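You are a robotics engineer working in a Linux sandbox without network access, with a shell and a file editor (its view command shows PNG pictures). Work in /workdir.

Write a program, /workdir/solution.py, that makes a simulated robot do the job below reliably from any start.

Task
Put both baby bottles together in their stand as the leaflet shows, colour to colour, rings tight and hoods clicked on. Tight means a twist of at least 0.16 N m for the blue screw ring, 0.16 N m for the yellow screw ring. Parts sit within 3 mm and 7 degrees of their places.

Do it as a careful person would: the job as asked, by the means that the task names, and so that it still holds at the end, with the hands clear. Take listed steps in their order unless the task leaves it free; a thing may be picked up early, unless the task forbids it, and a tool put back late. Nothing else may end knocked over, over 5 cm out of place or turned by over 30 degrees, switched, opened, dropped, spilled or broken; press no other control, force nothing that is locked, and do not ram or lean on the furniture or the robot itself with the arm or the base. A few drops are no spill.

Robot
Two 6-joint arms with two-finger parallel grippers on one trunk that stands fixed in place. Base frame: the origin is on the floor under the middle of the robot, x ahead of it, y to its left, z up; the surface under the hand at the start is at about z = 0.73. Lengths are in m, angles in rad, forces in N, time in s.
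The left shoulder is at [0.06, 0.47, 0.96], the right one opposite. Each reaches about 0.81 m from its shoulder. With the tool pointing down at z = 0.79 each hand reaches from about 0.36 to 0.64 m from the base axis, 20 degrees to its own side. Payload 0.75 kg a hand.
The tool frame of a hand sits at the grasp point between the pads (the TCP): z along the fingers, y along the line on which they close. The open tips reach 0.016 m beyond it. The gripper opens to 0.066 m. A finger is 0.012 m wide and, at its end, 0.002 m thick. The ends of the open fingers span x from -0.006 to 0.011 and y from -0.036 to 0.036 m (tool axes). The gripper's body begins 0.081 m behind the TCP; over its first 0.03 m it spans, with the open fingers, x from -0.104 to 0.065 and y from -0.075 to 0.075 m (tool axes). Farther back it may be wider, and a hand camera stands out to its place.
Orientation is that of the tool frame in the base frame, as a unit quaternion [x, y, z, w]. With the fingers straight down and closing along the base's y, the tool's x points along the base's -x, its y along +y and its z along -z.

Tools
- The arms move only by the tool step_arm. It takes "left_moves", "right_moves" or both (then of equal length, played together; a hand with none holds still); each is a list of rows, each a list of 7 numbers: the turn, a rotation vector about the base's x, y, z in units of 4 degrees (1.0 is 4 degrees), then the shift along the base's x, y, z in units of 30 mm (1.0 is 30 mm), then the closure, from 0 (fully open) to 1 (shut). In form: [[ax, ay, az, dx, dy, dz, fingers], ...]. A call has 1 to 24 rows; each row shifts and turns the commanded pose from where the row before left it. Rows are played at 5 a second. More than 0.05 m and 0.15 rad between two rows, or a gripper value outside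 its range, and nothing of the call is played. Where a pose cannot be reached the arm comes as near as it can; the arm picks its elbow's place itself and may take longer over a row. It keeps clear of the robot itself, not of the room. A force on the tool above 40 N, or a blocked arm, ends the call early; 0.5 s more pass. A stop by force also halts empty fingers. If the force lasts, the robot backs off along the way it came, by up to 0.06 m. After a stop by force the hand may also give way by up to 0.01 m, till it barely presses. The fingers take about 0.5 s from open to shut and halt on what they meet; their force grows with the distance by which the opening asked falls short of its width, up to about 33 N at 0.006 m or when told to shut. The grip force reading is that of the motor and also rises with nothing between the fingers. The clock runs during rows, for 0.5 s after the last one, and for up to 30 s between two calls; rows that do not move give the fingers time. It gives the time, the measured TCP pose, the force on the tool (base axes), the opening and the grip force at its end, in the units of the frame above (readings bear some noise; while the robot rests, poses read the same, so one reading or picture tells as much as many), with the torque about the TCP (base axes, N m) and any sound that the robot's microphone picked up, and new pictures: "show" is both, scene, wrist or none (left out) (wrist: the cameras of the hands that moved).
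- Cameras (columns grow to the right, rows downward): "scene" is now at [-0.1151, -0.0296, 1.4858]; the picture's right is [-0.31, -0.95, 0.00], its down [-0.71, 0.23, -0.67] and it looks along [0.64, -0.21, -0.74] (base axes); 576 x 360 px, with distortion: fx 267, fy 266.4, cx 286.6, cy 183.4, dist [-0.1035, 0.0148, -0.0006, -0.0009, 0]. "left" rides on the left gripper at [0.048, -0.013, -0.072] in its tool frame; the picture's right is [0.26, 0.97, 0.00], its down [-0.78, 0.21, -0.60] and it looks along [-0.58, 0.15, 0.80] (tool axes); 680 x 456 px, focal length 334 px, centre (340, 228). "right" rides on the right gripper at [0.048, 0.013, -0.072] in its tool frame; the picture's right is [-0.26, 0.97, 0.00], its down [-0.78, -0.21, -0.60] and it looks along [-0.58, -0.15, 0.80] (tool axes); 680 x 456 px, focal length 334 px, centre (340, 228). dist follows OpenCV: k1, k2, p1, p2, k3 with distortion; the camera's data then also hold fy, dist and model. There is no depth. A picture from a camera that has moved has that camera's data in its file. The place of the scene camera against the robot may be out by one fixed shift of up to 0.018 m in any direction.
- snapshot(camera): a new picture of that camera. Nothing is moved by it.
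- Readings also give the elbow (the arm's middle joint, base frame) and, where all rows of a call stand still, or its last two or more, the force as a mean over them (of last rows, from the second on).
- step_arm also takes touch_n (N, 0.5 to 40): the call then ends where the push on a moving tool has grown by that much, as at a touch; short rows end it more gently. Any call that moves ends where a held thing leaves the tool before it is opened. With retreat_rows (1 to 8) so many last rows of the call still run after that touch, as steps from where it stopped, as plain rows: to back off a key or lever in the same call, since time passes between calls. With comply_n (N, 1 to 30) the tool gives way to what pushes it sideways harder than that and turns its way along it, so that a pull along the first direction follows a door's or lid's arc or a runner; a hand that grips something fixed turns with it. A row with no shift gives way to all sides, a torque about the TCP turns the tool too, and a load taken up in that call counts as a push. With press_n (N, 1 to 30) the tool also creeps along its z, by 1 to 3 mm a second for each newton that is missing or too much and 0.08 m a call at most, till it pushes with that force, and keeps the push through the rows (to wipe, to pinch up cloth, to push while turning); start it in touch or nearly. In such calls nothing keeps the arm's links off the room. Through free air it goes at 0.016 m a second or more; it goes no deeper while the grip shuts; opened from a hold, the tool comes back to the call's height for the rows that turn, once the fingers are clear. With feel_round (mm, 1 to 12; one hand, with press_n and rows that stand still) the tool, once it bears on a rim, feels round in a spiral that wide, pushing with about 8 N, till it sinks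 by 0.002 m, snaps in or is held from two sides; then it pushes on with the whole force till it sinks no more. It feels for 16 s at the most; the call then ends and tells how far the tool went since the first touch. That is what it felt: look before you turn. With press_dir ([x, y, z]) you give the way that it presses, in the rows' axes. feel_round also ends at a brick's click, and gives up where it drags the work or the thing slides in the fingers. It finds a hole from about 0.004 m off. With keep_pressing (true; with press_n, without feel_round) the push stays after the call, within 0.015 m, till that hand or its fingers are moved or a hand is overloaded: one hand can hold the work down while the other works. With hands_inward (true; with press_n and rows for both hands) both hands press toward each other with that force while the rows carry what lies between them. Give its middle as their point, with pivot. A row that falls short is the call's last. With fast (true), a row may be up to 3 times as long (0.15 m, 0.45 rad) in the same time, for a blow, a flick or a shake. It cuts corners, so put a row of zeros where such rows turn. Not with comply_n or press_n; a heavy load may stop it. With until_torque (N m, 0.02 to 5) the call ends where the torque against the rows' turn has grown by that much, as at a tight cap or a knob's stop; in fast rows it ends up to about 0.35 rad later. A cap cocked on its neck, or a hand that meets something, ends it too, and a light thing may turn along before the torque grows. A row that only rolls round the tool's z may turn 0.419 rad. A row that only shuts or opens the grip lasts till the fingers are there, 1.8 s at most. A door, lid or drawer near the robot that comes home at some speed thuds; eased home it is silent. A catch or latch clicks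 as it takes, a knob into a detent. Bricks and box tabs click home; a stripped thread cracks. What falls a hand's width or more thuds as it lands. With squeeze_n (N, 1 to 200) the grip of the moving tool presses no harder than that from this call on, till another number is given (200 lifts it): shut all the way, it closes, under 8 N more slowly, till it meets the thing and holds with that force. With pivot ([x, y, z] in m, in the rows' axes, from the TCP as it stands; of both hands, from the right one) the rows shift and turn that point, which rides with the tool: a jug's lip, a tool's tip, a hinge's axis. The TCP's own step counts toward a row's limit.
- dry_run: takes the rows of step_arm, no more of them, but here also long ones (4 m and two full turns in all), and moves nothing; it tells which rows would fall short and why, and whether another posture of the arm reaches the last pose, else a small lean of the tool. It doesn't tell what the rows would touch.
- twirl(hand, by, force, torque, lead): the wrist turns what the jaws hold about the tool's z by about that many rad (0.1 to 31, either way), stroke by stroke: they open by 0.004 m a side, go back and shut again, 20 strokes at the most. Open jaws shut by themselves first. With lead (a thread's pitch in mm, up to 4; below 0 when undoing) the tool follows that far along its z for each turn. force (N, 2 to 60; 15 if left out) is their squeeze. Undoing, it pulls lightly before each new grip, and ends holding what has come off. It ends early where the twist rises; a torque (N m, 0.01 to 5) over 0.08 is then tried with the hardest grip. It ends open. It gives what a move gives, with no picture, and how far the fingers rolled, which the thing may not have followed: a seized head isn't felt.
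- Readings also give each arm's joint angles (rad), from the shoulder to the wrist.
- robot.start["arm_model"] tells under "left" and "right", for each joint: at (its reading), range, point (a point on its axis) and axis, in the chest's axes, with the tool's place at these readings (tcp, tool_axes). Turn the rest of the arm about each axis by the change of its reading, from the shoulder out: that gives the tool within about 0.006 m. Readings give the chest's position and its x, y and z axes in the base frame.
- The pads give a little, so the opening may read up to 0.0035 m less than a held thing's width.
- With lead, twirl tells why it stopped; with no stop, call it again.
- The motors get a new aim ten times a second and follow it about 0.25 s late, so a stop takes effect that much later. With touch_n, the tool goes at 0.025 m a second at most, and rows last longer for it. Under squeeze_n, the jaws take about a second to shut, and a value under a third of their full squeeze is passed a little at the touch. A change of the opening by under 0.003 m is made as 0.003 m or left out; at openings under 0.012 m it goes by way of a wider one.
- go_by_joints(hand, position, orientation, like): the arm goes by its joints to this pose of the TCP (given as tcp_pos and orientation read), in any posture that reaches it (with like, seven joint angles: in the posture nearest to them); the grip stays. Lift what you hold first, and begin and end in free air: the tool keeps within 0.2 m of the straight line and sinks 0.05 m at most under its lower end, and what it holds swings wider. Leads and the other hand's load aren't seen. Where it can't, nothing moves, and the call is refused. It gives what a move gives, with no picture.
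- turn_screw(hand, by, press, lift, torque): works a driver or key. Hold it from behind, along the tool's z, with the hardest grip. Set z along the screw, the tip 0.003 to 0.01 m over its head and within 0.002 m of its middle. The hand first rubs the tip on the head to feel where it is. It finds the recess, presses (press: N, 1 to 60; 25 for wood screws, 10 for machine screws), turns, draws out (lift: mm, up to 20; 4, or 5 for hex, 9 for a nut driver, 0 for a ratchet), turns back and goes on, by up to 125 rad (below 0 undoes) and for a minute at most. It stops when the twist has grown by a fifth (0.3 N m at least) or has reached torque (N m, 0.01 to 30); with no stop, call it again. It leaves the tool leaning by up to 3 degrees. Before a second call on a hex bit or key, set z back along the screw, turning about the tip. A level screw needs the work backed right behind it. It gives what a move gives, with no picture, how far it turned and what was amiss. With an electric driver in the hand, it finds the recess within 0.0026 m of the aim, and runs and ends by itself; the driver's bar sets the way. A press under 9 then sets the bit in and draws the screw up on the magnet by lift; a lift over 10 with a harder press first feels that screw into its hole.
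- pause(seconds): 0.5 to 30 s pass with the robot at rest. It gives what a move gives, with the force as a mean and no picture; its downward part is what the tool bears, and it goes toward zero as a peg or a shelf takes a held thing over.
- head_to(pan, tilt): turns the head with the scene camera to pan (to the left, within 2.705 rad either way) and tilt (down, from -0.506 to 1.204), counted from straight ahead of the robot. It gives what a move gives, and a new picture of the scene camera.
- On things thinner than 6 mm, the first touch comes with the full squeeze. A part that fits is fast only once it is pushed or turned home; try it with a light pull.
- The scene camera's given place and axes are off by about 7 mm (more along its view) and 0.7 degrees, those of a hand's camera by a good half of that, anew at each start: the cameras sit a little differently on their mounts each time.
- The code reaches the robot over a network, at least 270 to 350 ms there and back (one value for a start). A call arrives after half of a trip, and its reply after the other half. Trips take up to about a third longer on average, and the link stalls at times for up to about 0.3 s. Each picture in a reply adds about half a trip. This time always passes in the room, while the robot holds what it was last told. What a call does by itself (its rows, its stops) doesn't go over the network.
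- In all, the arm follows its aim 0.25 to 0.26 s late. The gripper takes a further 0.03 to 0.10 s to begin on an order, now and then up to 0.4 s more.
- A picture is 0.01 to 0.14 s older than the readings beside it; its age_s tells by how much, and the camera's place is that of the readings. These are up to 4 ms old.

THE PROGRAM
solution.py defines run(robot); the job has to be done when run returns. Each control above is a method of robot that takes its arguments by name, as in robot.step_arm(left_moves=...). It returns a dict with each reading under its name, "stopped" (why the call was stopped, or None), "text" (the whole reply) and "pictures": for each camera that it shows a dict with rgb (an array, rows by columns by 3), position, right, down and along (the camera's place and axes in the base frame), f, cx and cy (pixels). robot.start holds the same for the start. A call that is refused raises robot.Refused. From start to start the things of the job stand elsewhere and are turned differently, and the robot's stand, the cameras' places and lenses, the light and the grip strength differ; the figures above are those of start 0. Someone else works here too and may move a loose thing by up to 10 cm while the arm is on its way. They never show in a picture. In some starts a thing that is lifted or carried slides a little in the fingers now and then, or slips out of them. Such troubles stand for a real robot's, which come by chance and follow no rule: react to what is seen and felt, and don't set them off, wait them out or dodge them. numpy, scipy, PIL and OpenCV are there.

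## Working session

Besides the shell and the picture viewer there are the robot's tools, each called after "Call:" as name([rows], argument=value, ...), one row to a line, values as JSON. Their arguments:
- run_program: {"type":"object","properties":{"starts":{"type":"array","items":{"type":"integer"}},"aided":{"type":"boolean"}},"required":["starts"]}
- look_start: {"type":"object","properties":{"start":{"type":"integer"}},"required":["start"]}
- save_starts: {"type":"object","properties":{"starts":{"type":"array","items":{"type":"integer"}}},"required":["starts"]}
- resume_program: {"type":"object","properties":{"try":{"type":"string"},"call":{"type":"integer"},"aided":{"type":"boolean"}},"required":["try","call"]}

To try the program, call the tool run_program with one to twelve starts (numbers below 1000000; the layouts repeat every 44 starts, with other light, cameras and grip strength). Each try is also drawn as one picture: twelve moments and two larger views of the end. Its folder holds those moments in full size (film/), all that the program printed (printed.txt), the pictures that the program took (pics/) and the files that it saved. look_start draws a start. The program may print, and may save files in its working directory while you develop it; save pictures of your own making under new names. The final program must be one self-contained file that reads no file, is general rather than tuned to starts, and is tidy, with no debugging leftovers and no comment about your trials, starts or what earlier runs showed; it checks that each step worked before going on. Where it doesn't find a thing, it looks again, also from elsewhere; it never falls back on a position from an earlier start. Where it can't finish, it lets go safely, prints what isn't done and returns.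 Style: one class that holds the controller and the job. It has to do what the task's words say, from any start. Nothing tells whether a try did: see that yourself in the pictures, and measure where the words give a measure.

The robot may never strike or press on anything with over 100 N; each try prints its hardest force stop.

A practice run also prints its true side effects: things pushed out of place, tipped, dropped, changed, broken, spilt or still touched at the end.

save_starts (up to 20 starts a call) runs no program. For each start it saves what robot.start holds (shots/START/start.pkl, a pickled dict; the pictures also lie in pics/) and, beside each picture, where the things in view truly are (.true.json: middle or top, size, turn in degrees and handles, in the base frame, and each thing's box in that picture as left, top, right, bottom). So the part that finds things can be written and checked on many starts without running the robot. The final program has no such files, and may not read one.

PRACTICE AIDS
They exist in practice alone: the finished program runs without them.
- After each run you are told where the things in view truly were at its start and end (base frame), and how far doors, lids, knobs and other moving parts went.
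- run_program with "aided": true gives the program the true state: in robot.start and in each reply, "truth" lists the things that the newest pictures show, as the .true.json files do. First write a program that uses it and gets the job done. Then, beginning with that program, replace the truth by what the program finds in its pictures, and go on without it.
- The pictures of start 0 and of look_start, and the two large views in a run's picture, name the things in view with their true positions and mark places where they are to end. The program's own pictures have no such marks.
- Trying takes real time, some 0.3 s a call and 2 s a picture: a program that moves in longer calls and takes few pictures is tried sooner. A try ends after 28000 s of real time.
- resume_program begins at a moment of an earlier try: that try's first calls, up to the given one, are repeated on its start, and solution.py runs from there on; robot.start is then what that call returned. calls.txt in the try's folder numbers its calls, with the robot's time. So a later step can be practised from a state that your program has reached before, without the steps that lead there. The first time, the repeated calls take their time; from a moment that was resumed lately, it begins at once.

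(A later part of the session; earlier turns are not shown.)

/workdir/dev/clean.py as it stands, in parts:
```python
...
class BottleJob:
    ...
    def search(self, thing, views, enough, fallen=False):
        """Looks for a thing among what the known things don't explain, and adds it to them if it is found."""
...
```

```bash
cd /workdir; sed -n 248,320p dev/p3.py; sed -n 1,125p dev/p1.py
```

```text
    def close_on(self, hand, hold, pose, axis, tries):
        """Shuts the fingers, again a little up or down the axis while they catch the wrong width."""
        for attempt in range(tries):
            if attempt:
                self.grip(hand, 0.0)
                pose = pose[0] + 0.0025 * np.sign(error) * axis, pose[1]
                self.settle(hand, pose, level=0.0016)
            error = self.grip(hand, 1.0, squeeze_n=hold.squeeze) - hold.width
            self.note(f"      gripped {error + hold.width:.4f} {self.reading[hand + '_finger_force']}")  #D
            if -0.008 < error < 0.002:
                return
            if error < -0.9 * hold.width:
                break
        raise RuntimeError(f"the {hand} hand's fingers didn't close on their part")

    def pick(self, part, hand, grasp, hold):
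        arm = self.arms[hand]
        height = highest(part) + 0.034 - compose((part.p, part.R), grasp)[0][2]
        self.travel(hand, raised(compose((part.p, part.R), grasp), height + 0.015))
        self.confirm_near(part, [self.hand_view(hand)])
        pose = compose((part.p, part.R), grasp)
        self.settle(hand, raised(pose, height), within=0.002)
        if not self.lower(hand, pose, height, 0.001, lag=0.009):
            raise RuntimeError(f"the {hand} hand met something over the {part.name}")
        self.close_on(hand, hold, pose, part.R[:, 2], 3 if part.kind == "teat" else 1)
        arm.load, arm.hold, arm.taken_at, arm.origin = part, hold, grasp[0][2], (part.p, part.R)
        arm.grasp = (self.tool(hand)[0] - part.p) @ part.R * [1, 0, 1], grasp[1]
        self.rise(hand, 0.025)
        self.inspect(hand)
        self.check_hold(hand)

    def set_down(self, hand, frame):
        pose = compose(frame, self.arms[hand].grasp)
        self.settle(hand, raised(pose, 0.025), within=0.004)
        self.lower(hand, pose, 0.025, 0.003)
        self.let_go(hand)

    def set_aside(self, hand, frame):
        part = self.arms[hand].load
        self.travel(hand, raised(compose(frame, self.arms[hand].grasp), 0.05))
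        self.inspect(hand)
        self.set_down(hand, frame)
        part.p, part.R = frame

    def unload(self, hand):
        """Sets the held part down by feel, on the nearest good spot or else where it came from."""
        arm = self.arms[hand]
        choices = [(99, arm.origin)]
        for spot in self.spots(arm.load, True):
            (cost,), (frame,) = self.efforts([self.held_grip(hand)], spot, self.others(arm.load))
            choices.append((cost + 2 * tilt_of(spot[1]) + 3 * np.linalg.norm(spot[0] - self.tool(hand)[0]), frame))
        frame = min(choices, key=lambda choice: choice[0])[1]
        self.travel(hand, raised(compose(frame, arm.grasp), 0.04))
        self.set_down(hand, frame)

    def deliver(self, hand, colour, axes):
        """Lines the held part up over its seat, by eye, and lets it go once it has sunk into it.

        Where it meets a rim it is lifted and tried again, a little aside. A ring that has sunk is never lifted, for its
        thread may have taken."""
        arm = self.arms[hand]
        part, kind, self.sounds, aside = arm.load, PARTS[arm.load.kind], "", 0

        def pose(height):
            return compose((self.seat(part, colour) + aside + height * UP, axes), arm.grasp)

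        def lined_up(height, within, tilt):
            miss = part.p - self.seat(part, colour) - aside - height * UP
            self.note(f"      lined up {height} {np.round(miss * 1000, 1)} tilt {tilt_of(part.R):.3f} {self.true_offset(part, colour)}")  #D
            return np.linalg.norm(miss[:2]) < within and abs(miss[2]) < 0.0033 and tilt_of(part.R) < tilt

        def hover(height, within):
            self.settle(hand, pose(height), invert(arm.grasp)[0], within)
"""Puts two baby bottles together in their stand: bottles, teats, screw rings, hoods.

The hand cameras calibrate the arms against the parts. Every part is then fitted to the pictures
as a solid of revolution: before it is gripped, while it is held, and after it is let go.
"""
from types import SimpleNamespace

import cv2
import numpy as np
from scipy.spatial.transform import Rotation

UP = np.array([0.0, 0.0, 1.0])
TABLE_Z, BOARD_Z = 0.73, 0.74
LEAFLET = 0.23  # How far behind the board's middle the leaflet may stand.
WORK_AREA = np.array([[0.16, -0.66], [0.70, 0.45]])

SHOULDER = {"left": np.array([0.06, 0.47, 0.96]), "right": np.array([0.06, -0.47, 0.96])}
PARK = {"left": np.array([0.30, 0.44, 1.05]), "right": np.array([0.30, -0.47, 1.05])}
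HEAD_POSES = ((-0.1, 0.85), (0.1, 0.95), (-0.3, 0.95))
UPPER_ARM, FOREARM, HAND, UPPER_ARM_BEND = 0.30594, 0.30, 0.1997, 0.1974
REACH, OPENING = 0.593, 0.066
FINGERTIP, TIP_WIDTH = np.array([0.0037, 0.0, 0.016]), 0.01  # The middle of the fingers' ends, in the tool frame.
CHEST_X, CHEST_Z = 0.252, 1.02
JOINT_RANGE = np.array([[-2.2, -0.3, 0.1, -1.9, 0.3, -2.85], [2.2, 1.2, 2.6, 1.9, 2.1, 2.85]])
SAG, RUN_UP = np.array([0, 0.013, 0.004, 0, 0, 0]), np.array([0, 0.04, 0.02, 0, 0, 0])
STIFFNESS = np.array([120.0, 230.0, 200.0, 25.0, 40.0, 15.0])
# Joint offsets, the camera's shift and turn on its mount, the shift of the arm's base.
CALIBRATION_SPREAD = np.array([.012, .008, .008, .04, .04, .05] + [.004] * 3 + [.007] * 3 + [.007, .004, .002])

COLOURS = ("blue", "yellow", "tan", "green", "white", "dark")
DARK = COLOURS.index("dark")
SILHOUETTE, HOLE, CREASE = range(3)
SOCKET_AT = {"blue": np.array([0, 0.055, 0.008]), "yellow": np.array([0, -0.055, 0.008])}

# Where the fingers take a part. Heights count from its foot: low is where the fingertips end, and the fingers cross
# the axis a depth behind their tips. A hold with bother serves only to get a part out of an awkward place.
HOLDS = {name: SimpleNamespace(low=low, depth=depth, width=width, squeeze=squeeze, bother=bother)
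         for name, low, depth, width, squeeze, bother in (
             ("body", 0.058, 0.012, 0.054, 20, 0), ("dome", 0.0135, 0.006, 0.0316, 6, 0), ("nipple", 0.036, 0.006, 0.0128, 6, 0.5),
             ("flange", 0.004, 0.006, 0.0428, 6, 0.5), ("rim", 0.003, 0.006, 0.054, 33, 0), ("collar", 0.017, 0.006, 0.0472, 200, 0.5),
             ("skirt", 0.008, 0.010, 0.0531, 10, 0), ("crown", 0.02, 0.006, 0.0525, 10, 0.5), ("top", 0.048, 0.0, 0.0, 200, 0))}

# In the leaflet's order. Seat is the height over the bottle's foot at which the part is let go; it is lined up for the
# last time at gap over that, and is clear of everything under it at clear. Aims tell, try by try, how many mm it is held
# away from the shoulder and to the left of that. Sway is how far a picture may turn it in the fingers, slack how far it
# may slide in them, and rests are the tilts at which it can lie.
PARTS = {
    "bottle": SimpleNamespace(holds=["body"], seat=0.0, gap=0.036, clear=0.045, within=0.0012,
                              aims=[(0, 0), (0, 0)], sway=0.08, slack=0.018, rests=(1.57, np.pi)),
    "teat": SimpleNamespace(holds=["dome", "nipple", "flange"], seat=0.1058, gap=0.011, clear=0.035, within=0.0007,
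                            aims=[(-0.5, 0), (-1, 0), (0.3, 0)], sway=0.08, slack=0.006, rests=(0.96, 1.97)),
    "ring": SimpleNamespace(holds=["rim", "collar"], seat=0.107, gap=0.013, clear=0.056, within=0.0006,
                            aims=[(-1, 0.5), (-1.7, 0.5), (-0.3, 0), (-1.5, -0.3), (-1, 1.2)],
                            sway=0.08, slack=0.004, rests=(1.57, np.pi)),
    "hood": SimpleNamespace(holds=["skirt", "crown"], seat=0.1148, gap=0.0135, clear=0.050, within=0.0007,
                            aims=[(0, 0)], sway=0.004, slack=0.012, rests=(1.57, np.pi)),
}
ORDER = [(kind, colour) for kind in PARTS for colour in SOCKET_AT]
SOFT = ("teat", "hood")
RING_HOME, PITCH, TWIST = 0.1005, 0.003, 0.16
# A ring's turn counts in degrees from where its thread takes. It meets the teat's flange after FLANGE_FROM and still
# turns lightly at CHECK_AT, just short of being tight. The push on it keeps the bottle from turning along.
ROW_TURN, FLANGE_FROM, CHECK_AT = 7.7, 690, 830
RUNNING_PUSH, FIRM_PUSH, MOST_FORCE, MOST_JAMS = 23, 31, 34, 3
LEANS, SPINS, RELAY_EFFORT = np.arange(-13, 14) * 0.2, np.arange(24) * np.pi / 12, 0.5


# Geometry

def unit(v):
    return v / np.maximum(np.linalg.norm(v, axis=-1, keepdims=True), 1e-12)


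def sigmoid(x):
    return 1 / (1 + np.exp(-np.clip(x, -30, 30)))


def turn(vector):
    return cv2.Rodrigues(np.asarray(vector, float))[0]


def turn_of(matrix):
    return Rotation.from_matrix(matrix).as_rotvec()


def about_y(a):
    c, s = np.cos(a), np.sin(a)
    return np.array([[c, 0, s], [0, 1, 0], [-s, 0, c]])


def about_z(a):
    c, s = np.cos(a), np.sin(a)
    return np.array([[c, -s, 0], [s, c, 0], [0, 0, 1]])


def turn_between(a, b):
    axis = np.cross(a, b)
    if np.linalg.norm(axis) < 1e-9:
        return np.eye(3) if a @ b > 0 else about_y(np.pi)
    return turn(unit(axis) * np.arctan2(np.linalg.norm(axis), a @ b))


def tilt_of(axes):
    return np.arccos(np.clip(axes[2, 2], -1, 1))


def compose(a, b):
    """The pose b, given in the frame a, in the frame that a is given in. A pose is a point and axes."""
    return a[0] + a[1] @ b[0], a[1] @ b[1]


def invert(pose):
    return -pose[0] @ pose[1], pose[1].T


def raised(pose, height):
    return pose[0] + height * UP, pose[1]


def spun(pose, angle):
    return pose[0], pose[1] @ about_z(angle)


def ring_height(turned):
    """How high a ring's foot is over its bottle's after so many degrees."""
```

```bash
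cd /workdir; cat dev/p2.py | sed -n 1,250p
```

```text
class BottleJob:
    """The controller and the job. A step that fails raises RuntimeError; the job then looks again and retries."""

    def __init__(self, robot):
        self.robot, self.reading = robot, robot.start
        self.arms = {hand: SimpleNamespace(calibration=np.zeros(15), aim=forward(hand, self.joints(hand) - SAG),
                                           closure=0.0, load=None, grasp=None, hold=None, taken_at=0.0, origin=None)
                     for hand in SHOULDER}
        self.rng = np.random.default_rng(0)
        self.head, self.scene_error = HEAD_POSES[0], np.zeros(6)
        self.board, self.stand = make_thing("board", "green"), make_thing("stand", "white")
        self.loose = [make_thing(kind, "tan" if kind == "teat" else colour) for kind, colour in ORDER]
        self.things = []
        self.stacks = {}
        self.threads = {colour: SimpleNamespace(turned=0.0, way=1, stalls=0, jams=0, back_to=0.0, running=[], twist=0.0)
                        for colour in SOCKET_AT}
        self.sounds = ""

    # Kinematics

    def joints(self, hand):
        axes = Rotation.from_quat(self.reading[hand + "_orientation"]).as_matrix()
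        return inverse(hand, np.array(self.reading[hand + "_tcp_pos"]), axes)

    def tool(self, hand, q=None, calibration=None):
        """The true pose of the tool at these joint readings."""
        c = self.arms[hand].calibration if calibration is None else calibration
        p, axes = forward(hand, (self.joints(hand) if q is None else q) + c[:6])
        return p + c[12:], axes

    def camera(self, hand, q, calibration=None):
        c = self.arms[hand].calibration if calibration is None else calibration
        offset, mount = camera_mount(hand)
        return compose(self.tool(hand, q, c), (offset + c[6:9], turn(c[9:12]) @ mount))

    def joints_for(self, hand, pose):
        c = self.arms[hand].calibration
        return inverse(hand, pose[0] - c[12:], pose[1], REACH + 0.006) - c[:6]

    def line(self, hand, pose, step=0.03, start=None):
        """Joint waypoints along a straight line of the tool."""
        p, axes = start or self.tool(hand)
        shift, rotation = pose[0] - p, turn_of(pose[1] @ axes.T)
        count = int(max(1, np.ceil(np.linalg.norm(shift) / step), np.ceil(np.linalg.norm(rotation) / 0.1)))
        return [self.joints_for(hand, (p + shift * t, turn(rotation * t) @ axes)) for t in np.arange(1, count + 1) / count]

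    @staticmethod
    def sweep(hand, start, end):
        """Joint waypoints along a straight line of the joints."""
        poses = [forward(hand, start + (end - start) * t) for t in np.linspace(0, 1, 9)]
        need = max(max(np.linalg.norm(b[0] - a[0]) / 0.028, np.linalg.norm(turn_of(b[1] @ a[1].T)) / 0.11)
                   for a, b in zip(poses, poses[1:]))
        count = int(np.ceil(8 * need)) or 1
        return [start + (end - start) * (i + 1) / count for i in range(count)]

    # Room to move

    def ground(self, points):
        on_board = (abs((points - self.board.p) @ self.board.R)[..., :2] < self.board.shape.half).all(-1)
        return np.where(on_board, BOARD_Z, TABLE_Z)

    def others(self, *ignored):
        return [thing for thing in self.things if not any(thing is other for other in (self.board, *ignored))]

    def room(self, pose, obstacles, extra=()):
        """The least distance of the open gripper, and of extra points on it, from the table, the leaflet and the obstacles."""
        local = np.vstack([GRIPPER, *extra])
        points = local @ pose[1].T + pose[0]
        over = points[:, 2] - self.ground(points)
        over += np.where(local[:, 2] > -0.01, np.minimum(4 * over, 0.012), 0)
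        before_leaflet = self.board.p[0] + LEAFLET + 0.6 * (points[:, 2] - TABLE_Z) - points[:, 0]
        near = [thing for thing in obstacles if np.linalg.norm(thing.p - pose[0]) < 0.35]
        return min(over.min(), before_leaflet.min() + 0.01, *(distance_to(thing, points) for thing in near))

    def load_points(self, hand):
        arm = self.arms[hand]
        return [arm.load.shape.hull @ arm.grasp[1] + invert(arm.grasp)[0]] if arm.load else []

    def strain(self, hand, pose):
        """How awkward a pose is for the arm; infinite where it can't take it."""
        reach = np.linalg.norm(pose[0] - self.arms[hand].calibration[12:] - HAND * pose[1][:, 2] - SHOULDER[hand])
        body = pose[0] - 0.14 * pose[1][:, 2]
        before_chest = body[0] - CHEST_X + max(0, body[2] - CHEST_Z) * 5
        if reach > REACH or before_chest < 0:
            return np.inf
        q = self.joints_for(hand, pose)
        if (q < JOINT_RANGE[0]).any() or (q > JOINT_RANGE[1]).any():
            return np.inf
        return 8 * max(0, reach - 0.56, 0.02 - before_chest) + 0.6 * max(0, 0.6 - q[4]) + 0.1 * abs(q[3]) + 0.1 * abs(q[5])

    def effort(self, hand, pose, rise, obstacles, limit=3.0):
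        """The cost of coming down to a pose from that far above it; infinite beyond the limit."""
        cost = (np.pi - tilt_of(pose[1])) ** 2
        for height in (0, rise):
            cost += self.strain(hand, raised(pose, height)) / 2 if cost < limit else np.inf
        if cost < limit:
            room = min(self.room(raised(pose, height), obstacles) for height in (0, 0.025))
            cost += 60 * max(0, 0.015 - room) if room > 0.004 else np.inf
        return cost if cost < limit else np.inf

    # Motion

    def command_for(self, hand, q, press=0.0):
        """The pose to ask for so that the soft joints rest at q and press down with that force."""
        give = jacobian(hand, q)[2] * press / STIFFNESS if press else 0
        return forward(hand, q - SAG - give)

    def follow(self, hand, path, rest=0, press=0.0, **options):
        """Plays joint waypoints, then that many rows at rest."""
        arm, rows, most_turn = self.arms[hand], [], 0.44 if options.get("fast") else 0.145
        for q, force in zip(path, np.broadcast_to(press, len(path))):
            (p, axes), arm.aim = arm.aim, self.command_for(hand, q, force)
            row = np.r_[turn_of(arm.aim[1] @ axes.T), arm.aim[0] - p]
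            count = 1 + int(max(np.linalg.norm(row[:3]) / most_turn, np.linalg.norm(row[3:]) / 0.048))
            rows += [[*(row / count / np.repeat([np.radians(4), 0.03], 3)).tolist(), arm.closure]] * count
        rows += [[0.0] * 6 + [arm.closure]] * rest
        for first in range(0, len(rows), 24):
            self.reading = self.robot.step_arm(**{hand + "_moves": rows[first:first + 24]}, **options)
            self.log(hand)  #D
            self.sounds += " ".join(line for line in self.reading["text"].splitlines() if line.startswith("heard"))
            if self.reading["stopped"] or "out of reach" in self.reading["text"]:
                arm.aim = forward(hand, self.joints(hand))
                raise RuntimeError(f"the {hand} arm stopped short: {self.reading['stopped'] or 'out of reach'}")

    def grip(self, hand, closure, **options):
        self.arms[hand].closure = closure
        self.follow(hand, [], rest=1, **options)
        return self.reading[hand + "_gripper_width"]

    def trim(self, hand, pose, point=np.zeros(3), gain=1.0):
        """Takes the tool's miss of a pose as an error of the command; gives the miss at a point of the tool."""
        arm, (p, axes), (now, now_axes) = self.arms[hand], pose, self.tool(hand)
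        miss = p + axes @ point - now - now_axes @ point
        rotation = turn_of(axes @ now_axes.T)
        rotation *= gain * (np.linalg.norm(rotation) > 0.012)
        arm.aim = arm.aim[0] - gain * miss + np.cross(rotation, axes @ point), turn(-rotation) @ arm.aim[1]
        return miss

    def settle(self, hand, pose, point=np.zeros(3), within=0.001, level=0.003):
        """Comes down to a pose, always the same way for the joints' friction, till a point of the tool is in place."""
        arm = self.arms[hand]
        p, axes = self.tool(hand, self.joints_for(hand, pose) - RUN_UP)
        back = p - pose[0] + HAND * (pose[1] - axes)[:, 2]
        start = pose[0] + 0.025 * back / back[2] + 0.01 * unit(np.cross(UP, pose[0] - SHOULDER[hand])), pose[1]
        corner = pose[0] + 0.014 * back / back[2], pose[1]
        for attempt in range(5):
            path = self.line(hand, start, 0.015)
            self.follow(hand, path + path[-1:] + self.line(hand, corner, 0.004, start) + self.line(hand, pose, 0.0025, corner), 1)
            miss = self.trim(hand, pose, point, 0)
            askew = np.linalg.norm(turn_of(pose[1] @ self.tool(hand)[1].T))
            self.note(f"      settle {attempt} miss {np.round(miss * 1000, 1)} {askew:.3f}")  #D
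            if np.linalg.norm(miss[:2]) < within and abs(miss[2]) < level and askew < 0.02:
                arm.aim = arm.aim[0] - miss[2] * UP, arm.aim[1]
                return
            self.trim(hand, pose, point, 0.7 if attempt else 1.0)
        if np.linalg.norm(miss) > 0.006:
            raise RuntimeError(f"the {hand} hand doesn't come to its place")

    def travel(self, hand, goal):
        """Goes to a pose in free air, no higher than the things on the way ask for."""
        start, extra, obstacles = self.tool(hand), self.load_points(hand), self.others(self.arms[hand].load)
        wanted = min(0.022, self.room(goal, obstacles, extra) - 0.003)
        for lift in np.arange(0, 0.3, 0.02):
            first = raised(start, lift)
            last = raised(goal, max(0, first[0][2] - goal[0][2]) if lift else 0)
            across = self.sweep(hand, self.joints_for(hand, first), self.joints_for(hand, last))
            if all(self.room(pose, obstacles, extra) > wanted for pose in [first] + [self.tool(hand, q) for q in across]):
                break
        else:
            raise RuntimeError(f"the {hand} hand finds no free way")
        rise = self.line(hand, first, 0.015, start) if lift else []
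        descent = self.line(hand, goal, 0.02, last) if last[0][2] > goal[0][2] else []
        self.follow(hand, rise + rise[-1:] + across + across[-1:] * 2 + descent, rest=1)
        if np.linalg.norm(self.tool(hand)[0] - goal[0]) > 0.04:
            raise RuntimeError(f"the {hand} hand was held up on its way")

    def park(self, hand):
        if np.linalg.norm(self.tool(hand)[0] - PARK[hand]) > 0.04:
            self.travel(hand, (PARK[hand], tool_axes(0, 0)))

    def make_way_for(self, hand):
        self.park("left" if hand == "right" else "right")

    # Seeing

    def scene_view(self):
        self.reading = self.robot.head_to(pan=self.head[0], tilt=self.head[1])
        picture = self.reading["pictures"]["scene"]
        rgb = np.asarray(picture["rgb"])
        view = SimpleNamespace(hand=None, f=2 * picture["f"], centre=np.array(rgb.shape[1::-1]) - 0.5, error=self.scene_error)
        lens = np.array([[picture["f"], 0, picture["cx"] - 0.5], [0, picture.get("fy", picture["f"]), picture["cy"] - 0.5], [0, 0, 1]])
        straight = np.array([[view.f, 0, view.centre[0]], [0, view.f, view.centre[1]], [0, 0, 1]])
        lookup = cv2.initUndistortRectifyMap(lens, np.array(picture.get("dist", np.zeros(5)), float), None, straight,
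                                             (2 * rgb.shape[1], 2 * rgb.shape[0]), cv2.CV_32FC1)
        view.given = np.array(picture["position"]), self.camera_axes(picture)
        return self.develop(view, cv2.remap(rgb, *lookup, cv2.INTER_CUBIC))

    def hand_view(self, hand):
        self.follow(hand, [], rest=1, show="wrist")
        picture = self.reading["pictures"][hand]
        view = SimpleNamespace(hand=hand, f=picture["f"], centre=np.array([picture["cx"], picture["cy"]]) - 0.5, error=np.zeros(6))
        view.q = inverse(hand, np.array(self.reading[hand + "_tcp_pos"]), self.camera_axes(picture) @ camera_mount(hand)[1].T)
        return self.develop(view, np.asarray(picture["rgb"]))

    @staticmethod
    def camera_axes(picture):
        return Rotation.from_matrix(np.column_stack([picture["right"], picture["down"], picture["along"]])).as_matrix()

    def develop(self, view, rgb):
        self.keep(view, rgb)  #D
        view.image = (cv2.GaussianBlur(rgb.astype(np.float32), (0, 0), 0.7) * 100).astype(np.uint16)
        view.maps, view.held = colour_maps(rgb), []
        self.aim_view(view)
        return view

    def aim_view(self, view):
        p, axes = self.camera(view.hand, view.q) if view.hand else view.given
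        view.p, view.R = p + view.error[:3], turn(view.error[3:]) @ axes

    def look_around(self, hand, points):
        """A picture of each point that the hand can get a view of, each from another side."""
        self.make_way_for(hand)
        views = []
        for point in points:
            for _ in range(200):
                heading = bearing(hand, point) + self.rng.uniform(-0.7, 0.7)
                axes = tool_axes(heading, self.rng.uniform(-0.1, 0.55)) @ about_z(self.rng.choice([-1.4, -0.7, 0, 0, 0.7, 1.4]))
                sight = axes @ [self.rng.uniform(-0.5, -0.25), self.rng.uniform(-0.2, 0.2), 1]
                offset = axes @ camera_mount(hand)[0]
                height = max(0.92, point[2] + 0.1) + self.rng.uniform(0, 0.06)
                pose = point + sight * (height + offset[2] - point[2]) / sight[2] - offset, axes
                if self.strain(hand, pose) < 0.45 and self.room(pose, self.others()) > 0.035:
                    self.travel(hand, pose)
                    views.append(self.hand_view(hand))
                    break
        return views

    def look_beside(self, hand, pose):
        """Two pictures of what lies under a pose, past the fingers and their load."""
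        across = unit(pose[1][:, 1] * [1, 1, 0])
        backward = np.cross(UP, across) * (0.015 + 0.1 * pose[1][2, 0])
        obstacles, views = self.others(self.arms[hand].load), []
        for side in (1, -1, 0.5, -0.5, 0):
            choices = [(pose[0] + 0.065 * side * across + share * backward + lift * UP, pose[1])
                       for share in (1, 0, -1) for lift in np.arange(0, 0.1, 0.015)]
            free = [p for p in choices if self.strain(hand, p) < np.inf and self.room(p, obstacles, self.load_points(hand)) > 0.018]
            if free and len(views) < 2:
                self.travel(hand, free[0])
                views.append(self.inspect(hand) if self.arms[hand].load else self.hand_view(hand))
        return views or [self.hand_view(hand)]
```

```bash
cd /workdir; ls runs | tail -32; sed -n 125,200p dev/p1.py; grep -E "total" runs/067_start102/notes.txt | cut -c1-260 | head -50
```

```text
045_start38
045_start9
046_start28
047_start28
048_start28
049_start28
050_start28
051_start28
052_start28
053_start28
054_start28
055_start28
056_start28
057_start28
058_start28
058_start9
059_start17
059_start21
059_start9
060_start17
060_start4
060_start8
061_start8
062_start8
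063_start8
064_start10
064_start11
065_start100
065_start102
065_start103
066_start102
067_start102
    """How high a ring's foot is over its bottle's after so many degrees."""
    return np.clip(PARTS["ring"].seat - PITCH * turned / 360, RING_HOME, PARTS["ring"].seat)


def bearing(hand, p):
    return np.arctan2(p[1] - SHOULDER[hand][1], p[0] - SHOULDER[hand][0])


# The arm

def tool_axes(heading, lean):
    """Fingers down, closing across the heading, their tips leaning along it."""
    return about_z(heading) @ about_y(np.pi - lean)


def grasp_of(hold, lean):
    """The tool's pose in the frame of a part that it grips."""
    depth = max(hold.depth, 0.009 * np.sin(lean) ** 4)
    crossing = hold.low + TIP_WIDTH / 2 * abs(np.sin(lean)) + depth * max(np.cos(lean), 0)
    axes = tool_axes(0, lean)
    return crossing * UP + depth * axes[:, 2] - axes @ FINGERTIP, axes


def forward(hand, q):
    waist = about_z(q[0])
    forearm = waist @ about_y(q[1] + q[2])
    axes = forearm @ about_z(q[3]) @ about_y(q[4]) @ about_z(q[5])
    elbow = SHOULDER[hand] + UPPER_ARM * waist @ about_y(q[1] + UPPER_ARM_BEND)[:, 2]
    return elbow + FOREARM * forearm[:, 2] + HAND * axes[:, 2], axes


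def inverse(hand, p, axes, reach=UPPER_ARM + FOREARM - 1e-4):
    wrist = p - HAND * axes[:, 2] - SHOULDER[hand]
    d = np.clip(np.linalg.norm(wrist), 0.05, reach)
    waist = np.arctan2(wrist[1], wrist[0])
    slope = np.arctan2(np.hypot(wrist[0], wrist[1]), wrist[2])
    upper = slope - np.arccos((UPPER_ARM ** 2 + d * d - FOREARM ** 2) / (2 * UPPER_ARM * d))
    fore = slope + np.arccos((FOREARM ** 2 + d * d - UPPER_ARM ** 2) / (2 * FOREARM * d))
    rest = (about_z(waist) @ about_y(fore)).T @ axes
    roll, pitch = np.arctan2(rest[1, 2], rest[0, 2]), np.arccos(np.clip(rest[2, 2], -1, 1))
    rest = (about_z(roll) @ about_y(pitch)).T @ rest
    shoulder = upper - UPPER_ARM_BEND
    return np.array([waist, shoulder, fore - shoulder, roll, pitch, np.arctan2(rest[1, 0], rest[0, 0])])


def jacobian(hand, q):
    p, axes = forward(hand, q)
    moved = [forward(hand, q + d) for d in np.eye(6) * 1e-5]
    return np.column_stack([np.r_[a - p, turn_of(b @ axes.T)] for a, b in moved]) / 1e-5


def camera_mount(hand):
    side = 1 if hand == "right" else -1
    right, along = unit(np.array([-0.256 * side, 0.9666, 0])), unit(np.array([-0.5767, -0.153 * side, 0.8027]))
    down = unit(np.cross(along, right))
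    return np.array([0.0485, 0.013 * side, -0.0724]), np.column_stack([np.cross(down, along), down, along])


def gripper_points():
    """Points that span the open gripper, in its tool frame."""
    fingers = [FINGERTIP + (edge * (TIP_WIDTH / 2 + 0.21 * s), side * (OPENING / 2 + thick), -s)
               for s in np.arange(0, 0.09, 0.011) for side in (-1, 1) for edge in (-1, 1) for thick in (0, 0.003 + 0.38 * s)]
    boxes = [((-0.035, -0.075, -0.12), (0.035, 0.075, -0.081)), ((-0.104, -0.045, -0.13), (0.04, 0.045, -0.081)),
             ((0.035, -0.035, -0.12), (0.07, 0.035, -0.068)), ((-0.05, -0.04, -0.22), (0.04, 0.04, -0.13))]
    grids = [np.meshgrid(*(np.linspace(a, b, 2 + int((b - a) / 0.03)) for a, b in zip(*box))) for box in boxes]
    return np.vstack([fingers] + [np.reshape(grid, (3, -1)).T for grid in grids])


GRIPPER = gripper_points()


# The things

def lathe(points, creases=()):
    """A solid of revolution from its section in mm, listed outward along the foot and then upward."""
    rz = np.array(points, float) / 1000
look total 0 spin 0 tb 96 t000 ring [0.45, 0.041, 0.865] teat [0.45, 0.04, 0.878] bottle [0.45, 0.041]
  by 139 (0->139)  from 0 total 136 spin 1 tb 96 t000 ring [0.449, 0.042, 0.864] teat [0.449, 0.043, 0.878] bottle [0.449, 0.042] F [-7.3, 5.5, 23.4] T 0.15
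look total 137 spin -1 tb 95 t000 ring [0.449, 0.041, 0.864] teat [0.449, 0.041, 0.878] bottle [0.449, 0.041]
  by 139 (0->138)  from 137 total 274 spin 1 tb 95 t000 ring [0.449, 0.041, 0.863] teat [0.449, 0.042, 0.878] bottle [0.449, 0.041] F [-6.5, 3.4, 18.6] T 0.12
look total 274 spin 0 tb 94 t000 ring [0.449, 0.041, 0.863] teat [0.449, 0.041, 0.878] bottle [0.449, 0.041]
  by 139 (0->139)  from 274 total 411 spin 1 tb 94 t000 ring [0.449, 0.042, 0.862] teat [0.449, 0.042, 0.878] bottle [0.449, 0.041] F [-7.7, 5.6, 20.4] T 0.13
look total 412 spin -1 tb 93 t000 ring [0.449, 0.041, 0.862] teat [0.449, 0.041, 0.878] bottle [0.449, 0.041]
  by 139 (0->138)  from 412 total 549 spin 2 tb 95 t000 ring [0.449, 0.041, 0.861] teat [0.449, 0.041, 0.878] bottle [0.449, 0.041] F [-5.8, 4.5, 19.3] T 0.15
look total 551 spin -1 tb 94 t000 ring [0.449, 0.041, 0.861] teat [0.449, 0.041, 0.878] bottle [0.449, 0.041]
  by 139 (0->139)  from 550 total 688 spin 1 tb 95 t000 ring [0.449, 0.041, 0.859] teat [0.449, 0.041, 0.878] bottle [0.449, 0.041] F [-6.1, 4.7, 18.7] T 0.12
  by 139 (0->138)  from 688 total 715 spin 111 tb 94 t111 ring [0.449, 0.042, 0.859] teat [0.449, 0.043, 0.878] bottle [0.449, 0.042] F [-7.9, 5.6, 26.7] T 0.31
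  by 30 (99->128)  from 715 total 715 spin 31 tb 94 t111 ring [0.448, 0.042, 0.859] teat [0.449, 0.042, 0.878] bottle [0.449, 0.041] F [-7.9, 4.9, 26.5] T 0.37
  by -8 (129->122)  from 715 total 715 spin -6 tb 94 t010 ring [0.449, 0.042, 0.859] teat [0.45, 0.043, 0.878] bottle [0.45, 0.042] F [8.0, -8.1, 37.0] T -0.33
  by -8 (121->114)  from 715 total 715 spin -8 tb 94 t111 ring [0.449, 0.042, 0.859] teat [0.45, 0.042, 0.878] bottle [0.45, 0.042] F [6.7, -5.9, 32.0] T -0.41
  by -8 (113->106)  from 715 total 715 spin -8 tb 94 t111 ring [0.449, 0.042, 0.859] teat [0.45, 0.042, 0.878] bottle [0.45, 0.042] F [7.1, -5.7, 30.8] T -0.34
  by -15 (105->91)  from 715 total 714 spin -14 tb 95 t010 ring [0.449, 0.042, 0.859] teat [0.45, 0.043, 0.878] bottle [0.45, 0.042] F [6.3, -6.8, 29.2] T -0.39
  by -30 (90->61)  from 714 total 715 spin -31 tb 94 t111 ring [0.449, 0.042, 0.859] teat [0.449, 0.042, 0.878] bottle [0.449, 0.042] F [4.7, -5.2, 31.0] T -0.37
  by -30 (60->30)  from 715 total 715 spin -30 tb 94 t111 ring [0.448, 0.042, 0.859] teat [0.448, 0.043, 0.878] bottle [0.449, 0.042] F [-4.6, 5.5, 25.2] T -0.36
  by -30 (139->110)  from 715 total 714 spin -27 tb 95 t111 ring [0.45, 0.043, 0.859] teat [0.449, 0.043, 0.878] bottle [0.45, 0.042] F [7.1, -8.2, 34.7] T -0.46
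  by -30 (109->79)  from 714 total 714 spin -31 tb 95 t111 ring [0.449, 0.042, 0.859] teat [0.448, 0.043, 0.878] bottle [0.449, 0.042] F [8.5, -7.1, 30.5] T -0.38
  by -30 (79->49)  from 714 total 714 spin -30 tb 95 t111 ring [0.448, 0.043, 0.86] teat [0.447, 0.043, 0.878] bottle [0.449, 0.043] F [-3.4, 4.1, 25.0] T -0.37
  by -30 (49->19)  from 714 total 715 spin -31 tb 94 t111 ring [0.448, 0.043, 0.859] teat [0.448, 0.043, 0.878] bottle [0.449, 0.043] F [-5.4, 8.2, 29.8] T -0.38
```

```bash
cd /workdir; cat > tmp/zc.py <<'E'
import re,glob,sys,collections
for d in sorted(glob.glob('runs/0[4-6]*')):
    try: L=open(d+'/notes.txt').read().splitlines()
    except: continue
    out=collections.defaultdict(list)
    for l in L:
        m=re.search(r'total (-?\d+) spin.*ring \[([\d.\-]+), ([\d.\-]+), ([\d.]+)\] teat \[([\d.\-]+), ([\d.\-]+), ([\d.]+)\]',l)
        if m:
            kind='look' if l.startswith('look') else 'push'
            out[kind,m[4]].append(int(m[1]))
    if out:
        print(d)
        for k in sorted(out): print('   ',k,len(out[k]),min(out[k]),max(out[k]), sorted(out[k])[:6], sorted(out[k])[-6:])
E
python3 tmp/zc.py | tail -80; grep -h "count .* off" runs/064_start10/notes.txt | head -12
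```

```text
runs/067_start102
    ('look', '0.861') 1 551 551 [551] [551]
    ('look', '0.862') 1 412 412 [412] [412]
    ('look', '0.863') 1 274 274 [274] [274]
    ('look', '0.864') 1 137 137 [137] [137]
    ('look', '0.865') 1 0 0 [0] [0]
    ('push', '0.859') 12 688 715 [688, 714, 714, 714, 715, 715] [715, 715, 715, 715, 715, 715]
    ('push', '0.86') 1 714 714 [714] [714]
    ('push', '0.861') 1 549 549 [549] [549]
    ('push', '0.862') 1 411 411 [411] [411]
    ('push', '0.863') 1 274 274 [274] [274]
    ('push', '0.864') 1 136 136 [136] [136]
   count 0 off [-1.1 -0.4  0.7] TRUE z 0.855 rel 131 bottle 135.0 [0.501, 0.04, 0.804] stand yaw -90.0
   count 106 off [-2.  -0.7  0.8] TRUE z 0.854 rel 24 bottle 134.0 [0.5, 0.04, 0.804] stand yaw -90.0
   count 212 off [-2.6 -0.2  1. ] TRUE z 0.853 rel 278 bottle 133.0 [0.5, 0.04, 0.804] stand yaw -90.0
   count 317 off [-2.7 -0.5  0.8] TRUE z 0.852 rel 170 bottle 133.0 [0.5, 0.04, 0.804] stand yaw -90.0
   count 423 off [-2.8 -0.2  0.8] TRUE z 0.851 rel 62 bottle 133.0 [0.499, 0.04, 0.804] stand yaw -90.0
   count 529 off [-2.  -0.9  0.8] TRUE z 0.851 rel 314 bottle 133.0 [0.5, 0.039, 0.804] stand yaw -90.0
   count 635 off [-2.9 -0.8  0.8] TRUE z 0.85 rel 207 bottle 132.0 [0.499, 0.039, 0.804] stand yaw -90.0
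   count 690 off [-3.6 -0.2  1.3] TRUE z 0.849 rel 150 bottle 132.0 [0.499, 0.04, 0.804] stand yaw -90.0
   count 796 off [-2.9  0.4  1.1] TRUE z 0.849 rel 44 bottle 133.0 [0.5, 0.041, 0.804] stand yaw -90.0
   count 0 off [ 0.  -0.1 -0. ] TRUE z 0.855 rel 200 bottle -147.0 [0.499, -0.069, 0.804] stand yaw -90.0
   count 106 off [ 1.2 -0.6 -0.1] TRUE z 0.854 rel 93 bottle -148.0 [0.5, -0.07, 0.804] stand yaw -90.0
   count 212 off [-0.1 -2.   0.3] TRUE z 0.853 rel 346 bottle -150.0 [0.499, -0.071, 0.804] stand yaw -90.0
```

```bash
cd /workdir; sed -n 200,250p dev/p1.py; ls start0 start0/pics; cat start0/pics/000_scene.true.json 2>/dev/null | head -60
```

```text
    rz = np.array(points, float) / 1000
    sides = np.diff(rz, axis=0)
    normal = np.unwrap(np.arctan2(-sides[:, 0], sides[:, 1]))
    samples = [[*(rz[i] + t * side), normal[i]] for i, side in enumerate(sides)
               for t in np.linspace(0, 1, int(np.ceil(np.linalg.norm(side) / 0.003)) + 1)]
    radius, height = rz.max(0)
    section = np.zeros((int(height * 4000) + 4, int(radius * 4000) + 4), np.uint8)
    cv2.fillPoly(section, [np.round(rz * 64000).astype(np.int32)], 1, shift=4)
    section = cv2.erode(section, np.ones((3, 3), np.uint8), borderType=cv2.BORDER_REPLICATE) > 0
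    hull = [(r * np.cos(a), r * np.sin(a), z) for r, z in rz if r > 0 for a in np.arange(12) * np.pi / 6]
    return SimpleNamespace(round=True, radius=radius, height=height, samples=np.array(samples), section=section,
                           hull=np.array(hull), creases=[(*rz[i], normal[i - 1], normal[i]) for i in creases])


def slab(length, width, height):
    return SimpleNamespace(round=False, half=np.array([length, width]) / 2000, height=height / 1000)


SHAPES = {
    "bottle": lathe([(0, 0), (24, 0), (27, 3), (27, 89.5), (21.2, 101), (21.2, 112), (18.8, 112), (18.8, 4), (0, 4)], (5, 6)),
    "teat": lathe([(0, 0), (17, 0), (17, 6.4), (21.4, 6.4), (21.4, 9.5), (15.8, 9.5), (15.8, 20), (14.1, 26.2), (10.4, 31),
                   (5.5, 33.5), (6.4, 43.5), (5.4, 47.1), (2.9, 49.1), (0, 49.5)], (4,)),
    "ring": lathe([(22.5, 15.3), (22.5, 0), (27.1, 0), (27.1, 14), (23.6, 14), (23.6, 21), (16.5, 21), (16.5, 15.3),
                   (22.5, 15.3)], (3, 5, 6)),
    "hood": lathe([(0, 0), (26.8, 0), (26, 30.2), (21.2, 42), (13.6, 47.5), (0, 48)]),
    "socket": lathe([(28, 0), (31.5, 0), (31.5, 30), (28, 30), (28, 0)], (2, 3)),
    "stand": slab(90, 200, 8),
    "board": slab(300, 560, 10),
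}


def make_thing(kind, colour, p=(0, 0, 0), axes=np.eye(3)):
    pieces = [(SHAPES[kind], colour, np.zeros(3))]
    if kind == "stand":
        pieces += [(SHAPES["socket"], shade, at) for shade, at in SOCKET_AT.items()]
    return SimpleNamespace(kind=kind, colour=colour, name=f"{colour} {kind}", p=np.array(p, float), R=np.array(axes),
                           shape=SHAPES[kind], pieces=pieces, squash=np.ones(3), prior=None, shifted=0)


def middle_of(thing):
    return thing.p + thing.R[:, 2] * thing.shape.height / 2


def lowest(thing):
    return thing.p[2] + (thing.shape.hull @ thing.R[2]).min()


def highest(thing):
    return max(thing.p[2] + ((shape.hull + offset) @ thing.R[2]).max() for shape, _, offset in thing.pieces if shape.round)


start0:
pics

start0/pics:
000_left.json
000_left.png
000_right.json
000_right.png
000_scene.json
000_scene.png
```

```bash
cd /workdir; cat tmp/sk.py; for d in runs/03[5-8]* runs/045* runs/058* runs/059* runs/060* runs/064* runs/067*; do echo $d $(ls $d/dbg 2>/dev/null | wc -l) $(ls $d/pics 2>/dev/null | wc -l); done; ls runs/060_start8/dbg | tr '\n' ' '; sed -n 250,465p dev/p2.py | grep -n "def " 
```

```text
import sys; sys.path.insert(0,'dev')
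from job import *
from mont import mont
import glob
def load(f):
    v,state=pickle.load(open(f,'rb'))
    v.rgb=cv2.imdecode(v.png,cv2.IMREAD_COLOR)
    v.image=(cv2.GaussianBlur(v.rgb.astype(np.float32),(0,0),0.7)*100).astype(np.uint16); v.maps=colour_maps(v.rgb); v.held=getattr(v,'held',[])
    J=BottleJob.__new__(BottleJob); J.__dict__.update(state); J.note=print; J.truth=v.truth; J.sketch=lambda *a:None; J.rng=np.random.default_rng(0)
    return J,v
def draw(v,things,s=1,gain=1.3,only=None):
    im=np.clip(cv2.resize(v.rgb[...,::-1],None,fx=s,fy=s,interpolation=cv2.INTER_CUBIC)*gain,0,255).astype(np.uint8)
    for t in only or things:
        l=outline(v,t,things)
        for p,k in zip((l.pixels+.5)*s-.5,l.edge): cv2.circle(im,tuple(np.round(p*8).astype(int)),8,[(0,0,255),(0,255,0),(255,0,255)][k],-1,shift=3)
    return im
def files(run,calls):
    return [f for f in sorted(glob.glob(f'runs/{run}/dbg/0*.pkl')) if int(f.split('/')[-1][:4]) in calls]
if __name__=='__main__':
    fs=files(sys.argv[1],eval(sys.argv[2])); ims=[]
    for f in fs:
        J,v=load(f); ims.append(draw(v,J.things))
    cols=int(sys.argv[3]) if len(sys.argv)>3 else 2
    mont(ims,cols=cols,scale=float(sys.argv[4]) if len(sys.argv)>4 else 1.0,gain=1.0,labels=[f.split('/')[-1] for f in fs])
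runs/035_start0 36 0
runs/035_start13 60 0
runs/035_start41 24 0
runs/035_start5 124 0
runs/036_start13 0 0
runs/037_start0 169 0
runs/037_start20 155 0
runs/037_start41 155 0
runs/037_start7 164 0
runs/038_start21 88 0
runs/038_start27 141 0
runs/038_start34 156 0
runs/038_start38 178 0
runs/038_start42 151 0
runs/038_start9 234 0
runs/045_start21 169 0
runs/045_start28 145 0
runs/045_start38 173 0
runs/045_start9 174 0
runs/058_start28 166 0
runs/058_start9 124 0
runs/059_start17 90 0
runs/059_start21 167 0
runs/059_start9 170 0
runs/060_start17 166 0
runs/060_start4 179 0
runs/060_start8 154 0
runs/064_start10 158 290
runs/064_start11 148 278
runs/067_start102 9 36
0054_near.pkl 0064_held.pkl 0066_held.pkl 0084_near.pkl 0095_held.pkl 0097_held.pkl 0097_stand.pkl 0099_held.pkl 0099_stand.pkl 0102_held.pkl 0102_stand.pkl 0104_held.pkl 0104_stand.pkl 0109_held.pkl 0113_seat.pkl 0113_stand.pkl 0118_near.pkl 0129_held.pkl 0141_near.pkl 0152_held.pkl 0154_held.pkl 0154_stand.pkl 0156_held.pkl 0156_stand.pkl 0159_held.pkl 0159_stand.pkl 0162_held.pkl 0162_stand.pkl 0167_held.pkl 0171_seat.pkl 0171_stand.pkl 0177_near.pkl 0186_held.pkl 0188_held.pkl 0188_stand.pkl 0190_held.pkl 0190_stand.pkl 0193_held.pkl 0193_stand.pkl 0197_held.pkl 0197_stand.pkl 0200_held.pkl 0204_seat.pkl 0204_stand.pkl 0209_near.pkl 0218_held.pkl 0220_held.pkl 0220_stand.pkl 0222_held.pkl 0222_stand.pkl 0225_held.pkl 0225_stand.pkl 0230_held.pkl 0230_stand.pkl 0233_held.pkl 0233_stand.pkl 0236_held.pkl 0240_seat.pkl 0240_stand.pkl 0246_near.pkl 0254_held.pkl 0257_held.pkl 0257_stand.pkl 0259_held.pkl 0259_stand.pkl 0262_held.pkl 0262_stand.pkl 0265_held.pkl 0265_stand.pkl 0271_seat.pkl 0271_stand.pkl 0276_stand.pkl 0278_stand.pkl 0282_stand.pkl 0290_stand.pkl 0298_stand.pkl 0306_stand.pkl 0314_stand.pkl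 0323_stand.pkl 0342_stand.pkl 0354_stand.pkl 0372_stand.pkl 0387_stand.pkl 0395_stand.pkl 0400_near.pkl 0409_held.pkl 0411_held.pkl 0424_near.pkl 0432_held.pkl 0434_held.pkl 0434_stand.pkl 0436_held.pkl 0436_stand.pkl 0439_held.pkl 0439_stand.pkl 0445_held.pkl 0445_stand.pkl 0451_seat.pkl 0451_stand.pkl 0457_stand.pkl 0459_stand.pkl 0463_stand.pkl 0473_stand.pkl 0483_stand.pkl 0493_stand.pkl 0516_stand.pkl 0531_stand.pkl 0536_near.pkl 0546_held.pkl 0548_held.pkl 0548_stand.pkl 0550_held.pkl 0550_stand.pkl 0553_held.pkl 0553_stand.pkl 0556_held.pkl 0556_stand.pkl 0559_held.pkl 0563_seat.pkl 0563_stand.pkl 0568_stand.pkl 0579_stand.pkl 0583_near.pkl 0593_held.pkl 0596_held.pkl 0596_stand.pkl 0598_held.pkl 0598_stand.pkl 0601_held.pkl 0601_stand.pkl 0607_held.pkl 0607_stand.pkl 0610_held.pkl 0610_stand.pkl 0612_held.pkl 0612_stand.pkl 0615_held.pkl 0619_seat.pkl 0619_stand.pkl 0624_stand.pkl 0635_stand.pkl cp_0.pkl cp_113.pkl cp_171.pkl cp_204.pkl cp_240.pkl cp_271.pkl cp_395.pkl cp_44.pkl cp_451.pkl cp_531.pkl cp_563.pkl cp_579.pkl cp_619.pkl 3:    def adjust(self, matches, things, calibrate=False):
9:        def add(key, spread, miss):
51:    def fit(self, views, things, distances=(), spans=(10, 6, 4, 3, 2), calibrate=False):
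68:    def refine(self, thing, views, shift, tilt):
80:    def knows(self, thing):
83:    def forget(self, thing):
86:    def near_edge(self, p):
90:    def guesses(self, view, thing, attitudes):
117:    def locate(self, thing, views):
128:    def search(self, thing, views, enough, fallen=False):
149:    def search_missing(self, views):
155:    def find_board(self, scene):
168:    def overview(self, scene):
175:    def calibrate(self, views, distances):
186:    def identify(self, scene, views):
198:    def survey(self):
```

```bash
cd /workdir; sed -n 250,345p dev/p2.py; sed -n 250,500p dev/p1.py | grep -n "^def "; cat dev/build.py; ls dev
```

```text
        return views or [self.hand_view(hand)]

    def adjust(self, matches, things, calibrate=False):
        """One Gauss-Newton step on the things' poses and, if asked, on the arms' calibration and each view's own error."""
        matches = [match for match in matches if match is not None and len(match.points)]
        views = list({id(match.view): match.view for match in matches}.values()) if calibrate else []
        column, spreads, misses = {}, [], []

        def add(key, spread, miss):
            column[key] = slice(len(spreads), len(spreads) + len(spread))
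            spreads.extend(spread)
            misses.extend(miss)

        for thing in things:
            p, axes, spread = thing.prior
            rotation = turn_of(turn_between(axes[:, 2], thing.R[:, 2]) if thing.shape.round else thing.R @ axes.T)
            add(id(thing), spread, np.r_[(thing.p - p) @ thing.R, rotation @ thing.R])
        for hand in self.arms if calibrate else ():
            add(hand, CALIBRATION_SPREAD, self.arms[hand].calibration)
        for view in views:
            add(id(view), np.repeat((0.0003, 0.001) if view.hand else (0.015, 0.015), 3), view.error)
        normal = np.diag(np.array(spreads) ** -2.0)
        gradient = normal @ misses
        motions = {}
        for view in views:
            motion = np.zeros((6, len(spreads)))
            motion[:, column[id(view)]] = np.eye(6)
            if view.hand:
                p, axes = self.camera(view.hand, view.q)
                for i, d in enumerate(np.eye(15) * 1e-5):
                    moved, turned = self.camera(view.hand, view.q, self.arms[view.hand].calibration + d)
                    motion[:, column[view.hand].start + i] = np.r_[moved - p, turn_of(turned @ axes.T)] / 1e-5
            motions[id(view)] = twist_about(view.p, np.eye(3)) @ motion
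        for match in matches:
            motion = -motions[id(match.view)] if calibrate else np.zeros((6, len(spreads)))
            motion[:, column[id(match.thing)]] = twist_about(match.thing.p, match.thing.R)
            square, slope = twist_equations(match)
            used = np.flatnonzero(motion.any(0))
            normal[np.ix_(used, used)] += motion[:, used].T @ square @ motion[:, used]
            gradient += motion.T @ slope
        step = -np.linalg.solve(normal, gradient)
        for thing in things:
            change = step[column[id(thing)]]
            thing.p, thing.R = thing.p + thing.R @ change[:3], thing.R @ turn(change[3:])
        for hand in self.arms if calibrate else ():
            self.arms[hand].calibration = self.arms[hand].calibration + step[column[hand]]
        for view in views:
            view.error = view.error + step[column[id(view)]]
            self.aim_view(view)

    def fit(self, views, things, distances=(), spans=(10, 6, 4, 3, 2), calibrate=False):
        """Fits the things to the pictures, by colour within the distances, then by edges within the spans.

        Gives the share of each one's outline that the pictures confirm."""
        for distance in distances:
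            matches = [match_blob(view, thing, self.things, distance) for view in views for thing in things]
            for _ in range(6 if calibrate else 3):
                self.adjust(matches, things, calibrate)
            for view in views:
                self.aim_view(view)
        for span in spans:
            matches = [match_edges(view, thing, self.things, span) for view in views for thing in things]
            for _ in range(3):
                self.adjust(matches, things, calibrate)
        own = [[match for match in matches if match is not None and match.thing is thing] for thing in things]
        return [sum(match.confirmed for match in some) / max(30, sum(match.expected for match in some)) for some in own]

    def refine(self, thing, views, shift, tilt):
        """Fits a thing that should be near its pose, searching ever wider till it fits well; gives the best share."""
        set_prior(thing, shift, tilt)
        fits = []
        for distances, spans in (((), (8, 5, 3, 2)), ((), (24, 16, 10, 6, 4, 3, 2)), ((0.012,), (12, 8, 5, 3, 2))):
            thing.p, thing.R = thing.prior[:2]
            fits.append((*self.fit(views, [thing], distances, spans), thing.p, thing.R))
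            if fits[-1][0] > 0.85:
                break
        share, thing.p, thing.R = max(fits, key=lambda fit: fit[0])
        return share

    def knows(self, thing):
        return any(thing is other for other in self.things)

    def forget(self, thing):
        self.things = [other for other in self.things if other is not thing]

    def near_edge(self, p):
        outside = (abs((p - self.board.p) @ self.board.R)[:2] - self.board.shape.half).max()
        return abs(outside) < 0.03

    def guesses(self, view, thing, attitudes):
        """Poses on the table at which the thing would explain a patch of its colour, best first."""
        shape, colour, offset = thing.pieces[-1]
        patches = np.where(covered(view, self.things), 0, view.maps[COLOURS.index(colour)])
        scale = pixels_per_metre(view, on_level(view, view.centre[None], BOARD_Z)[0].clip([0.2, -0.5, 0], [0.6, 0.3, 1]))
        step = max(3, int(0.014 * scale))
        rows, columns = np.nonzero(cv2.blur(patches, (3 * step, 3 * step))[::step, ::step] > 50)
2:def set_prior(thing, shift, tilt):
8:def distance_to(thing, points):
19:def hidden_by(shape, points, eye):
42:def slab_contour(shape, eye):
57:def contour(shape, eye, count):
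92:def colour_maps(rgb):
112:def project(view, points):
117:def on_level(view, pixels, z):
123:def pixels_per_metre(view, p):
127:def likeness(view, colour, pixels):
136:def covered(view, things, margin=5):
147:def outline(view, thing, others=(), count=60):
173:def match_edges(view, thing, others, span):
209:def match_blob(view, thing, others, distance):
233:def twist_equations(match):
247:def twist_about(p, axes):
import sys, re, os
d='/workdir/dev/'
parts=[open(d+f).read() for f in ('p1.py','p2.py','p3.py') if os.path.exists(d+f)]
s=''.join(parts)
open(d+'job.py','w').write(s+'\n\n'+open(d+'dbg2.py').read())
clean=''.join(l for l in s.splitlines(True) if not l.rstrip().endswith('#D'))
open(d+'clean.py','w').write(clean)
if len(sys.argv)>1:
    if sys.argv[1]=='clean': open('/workdir/solution.py','w').write(clean)
    else: open('/workdir/solution.py','w').write(open(d+'job.py').read()+(open(d+sys.argv[1]).read() if sys.argv[1]!='debug' else ''))
__pycache__
ba.py
base.py
build.py
clean.py
core.py
dbg.py
dbg2.py
exp.py
final_v1.py
job.py
kin.py
mont.py
p1.py
p2.py
p3.py
r_dry.py
r_h.py
r_h2.py
r_h3.py
r_h4.py
r_h5.py
r_j.py
r_j1.py
r_j2.py
r_j3.py
r_k.py
r_k1.py
r_m.py
r_n.py
r_o.py
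r_survey.py
r_tmp.py
r_x.py
r_y.py
r_z.py
r_z1.py
refit.py
vis.py
x_g.py
x_h.py
```

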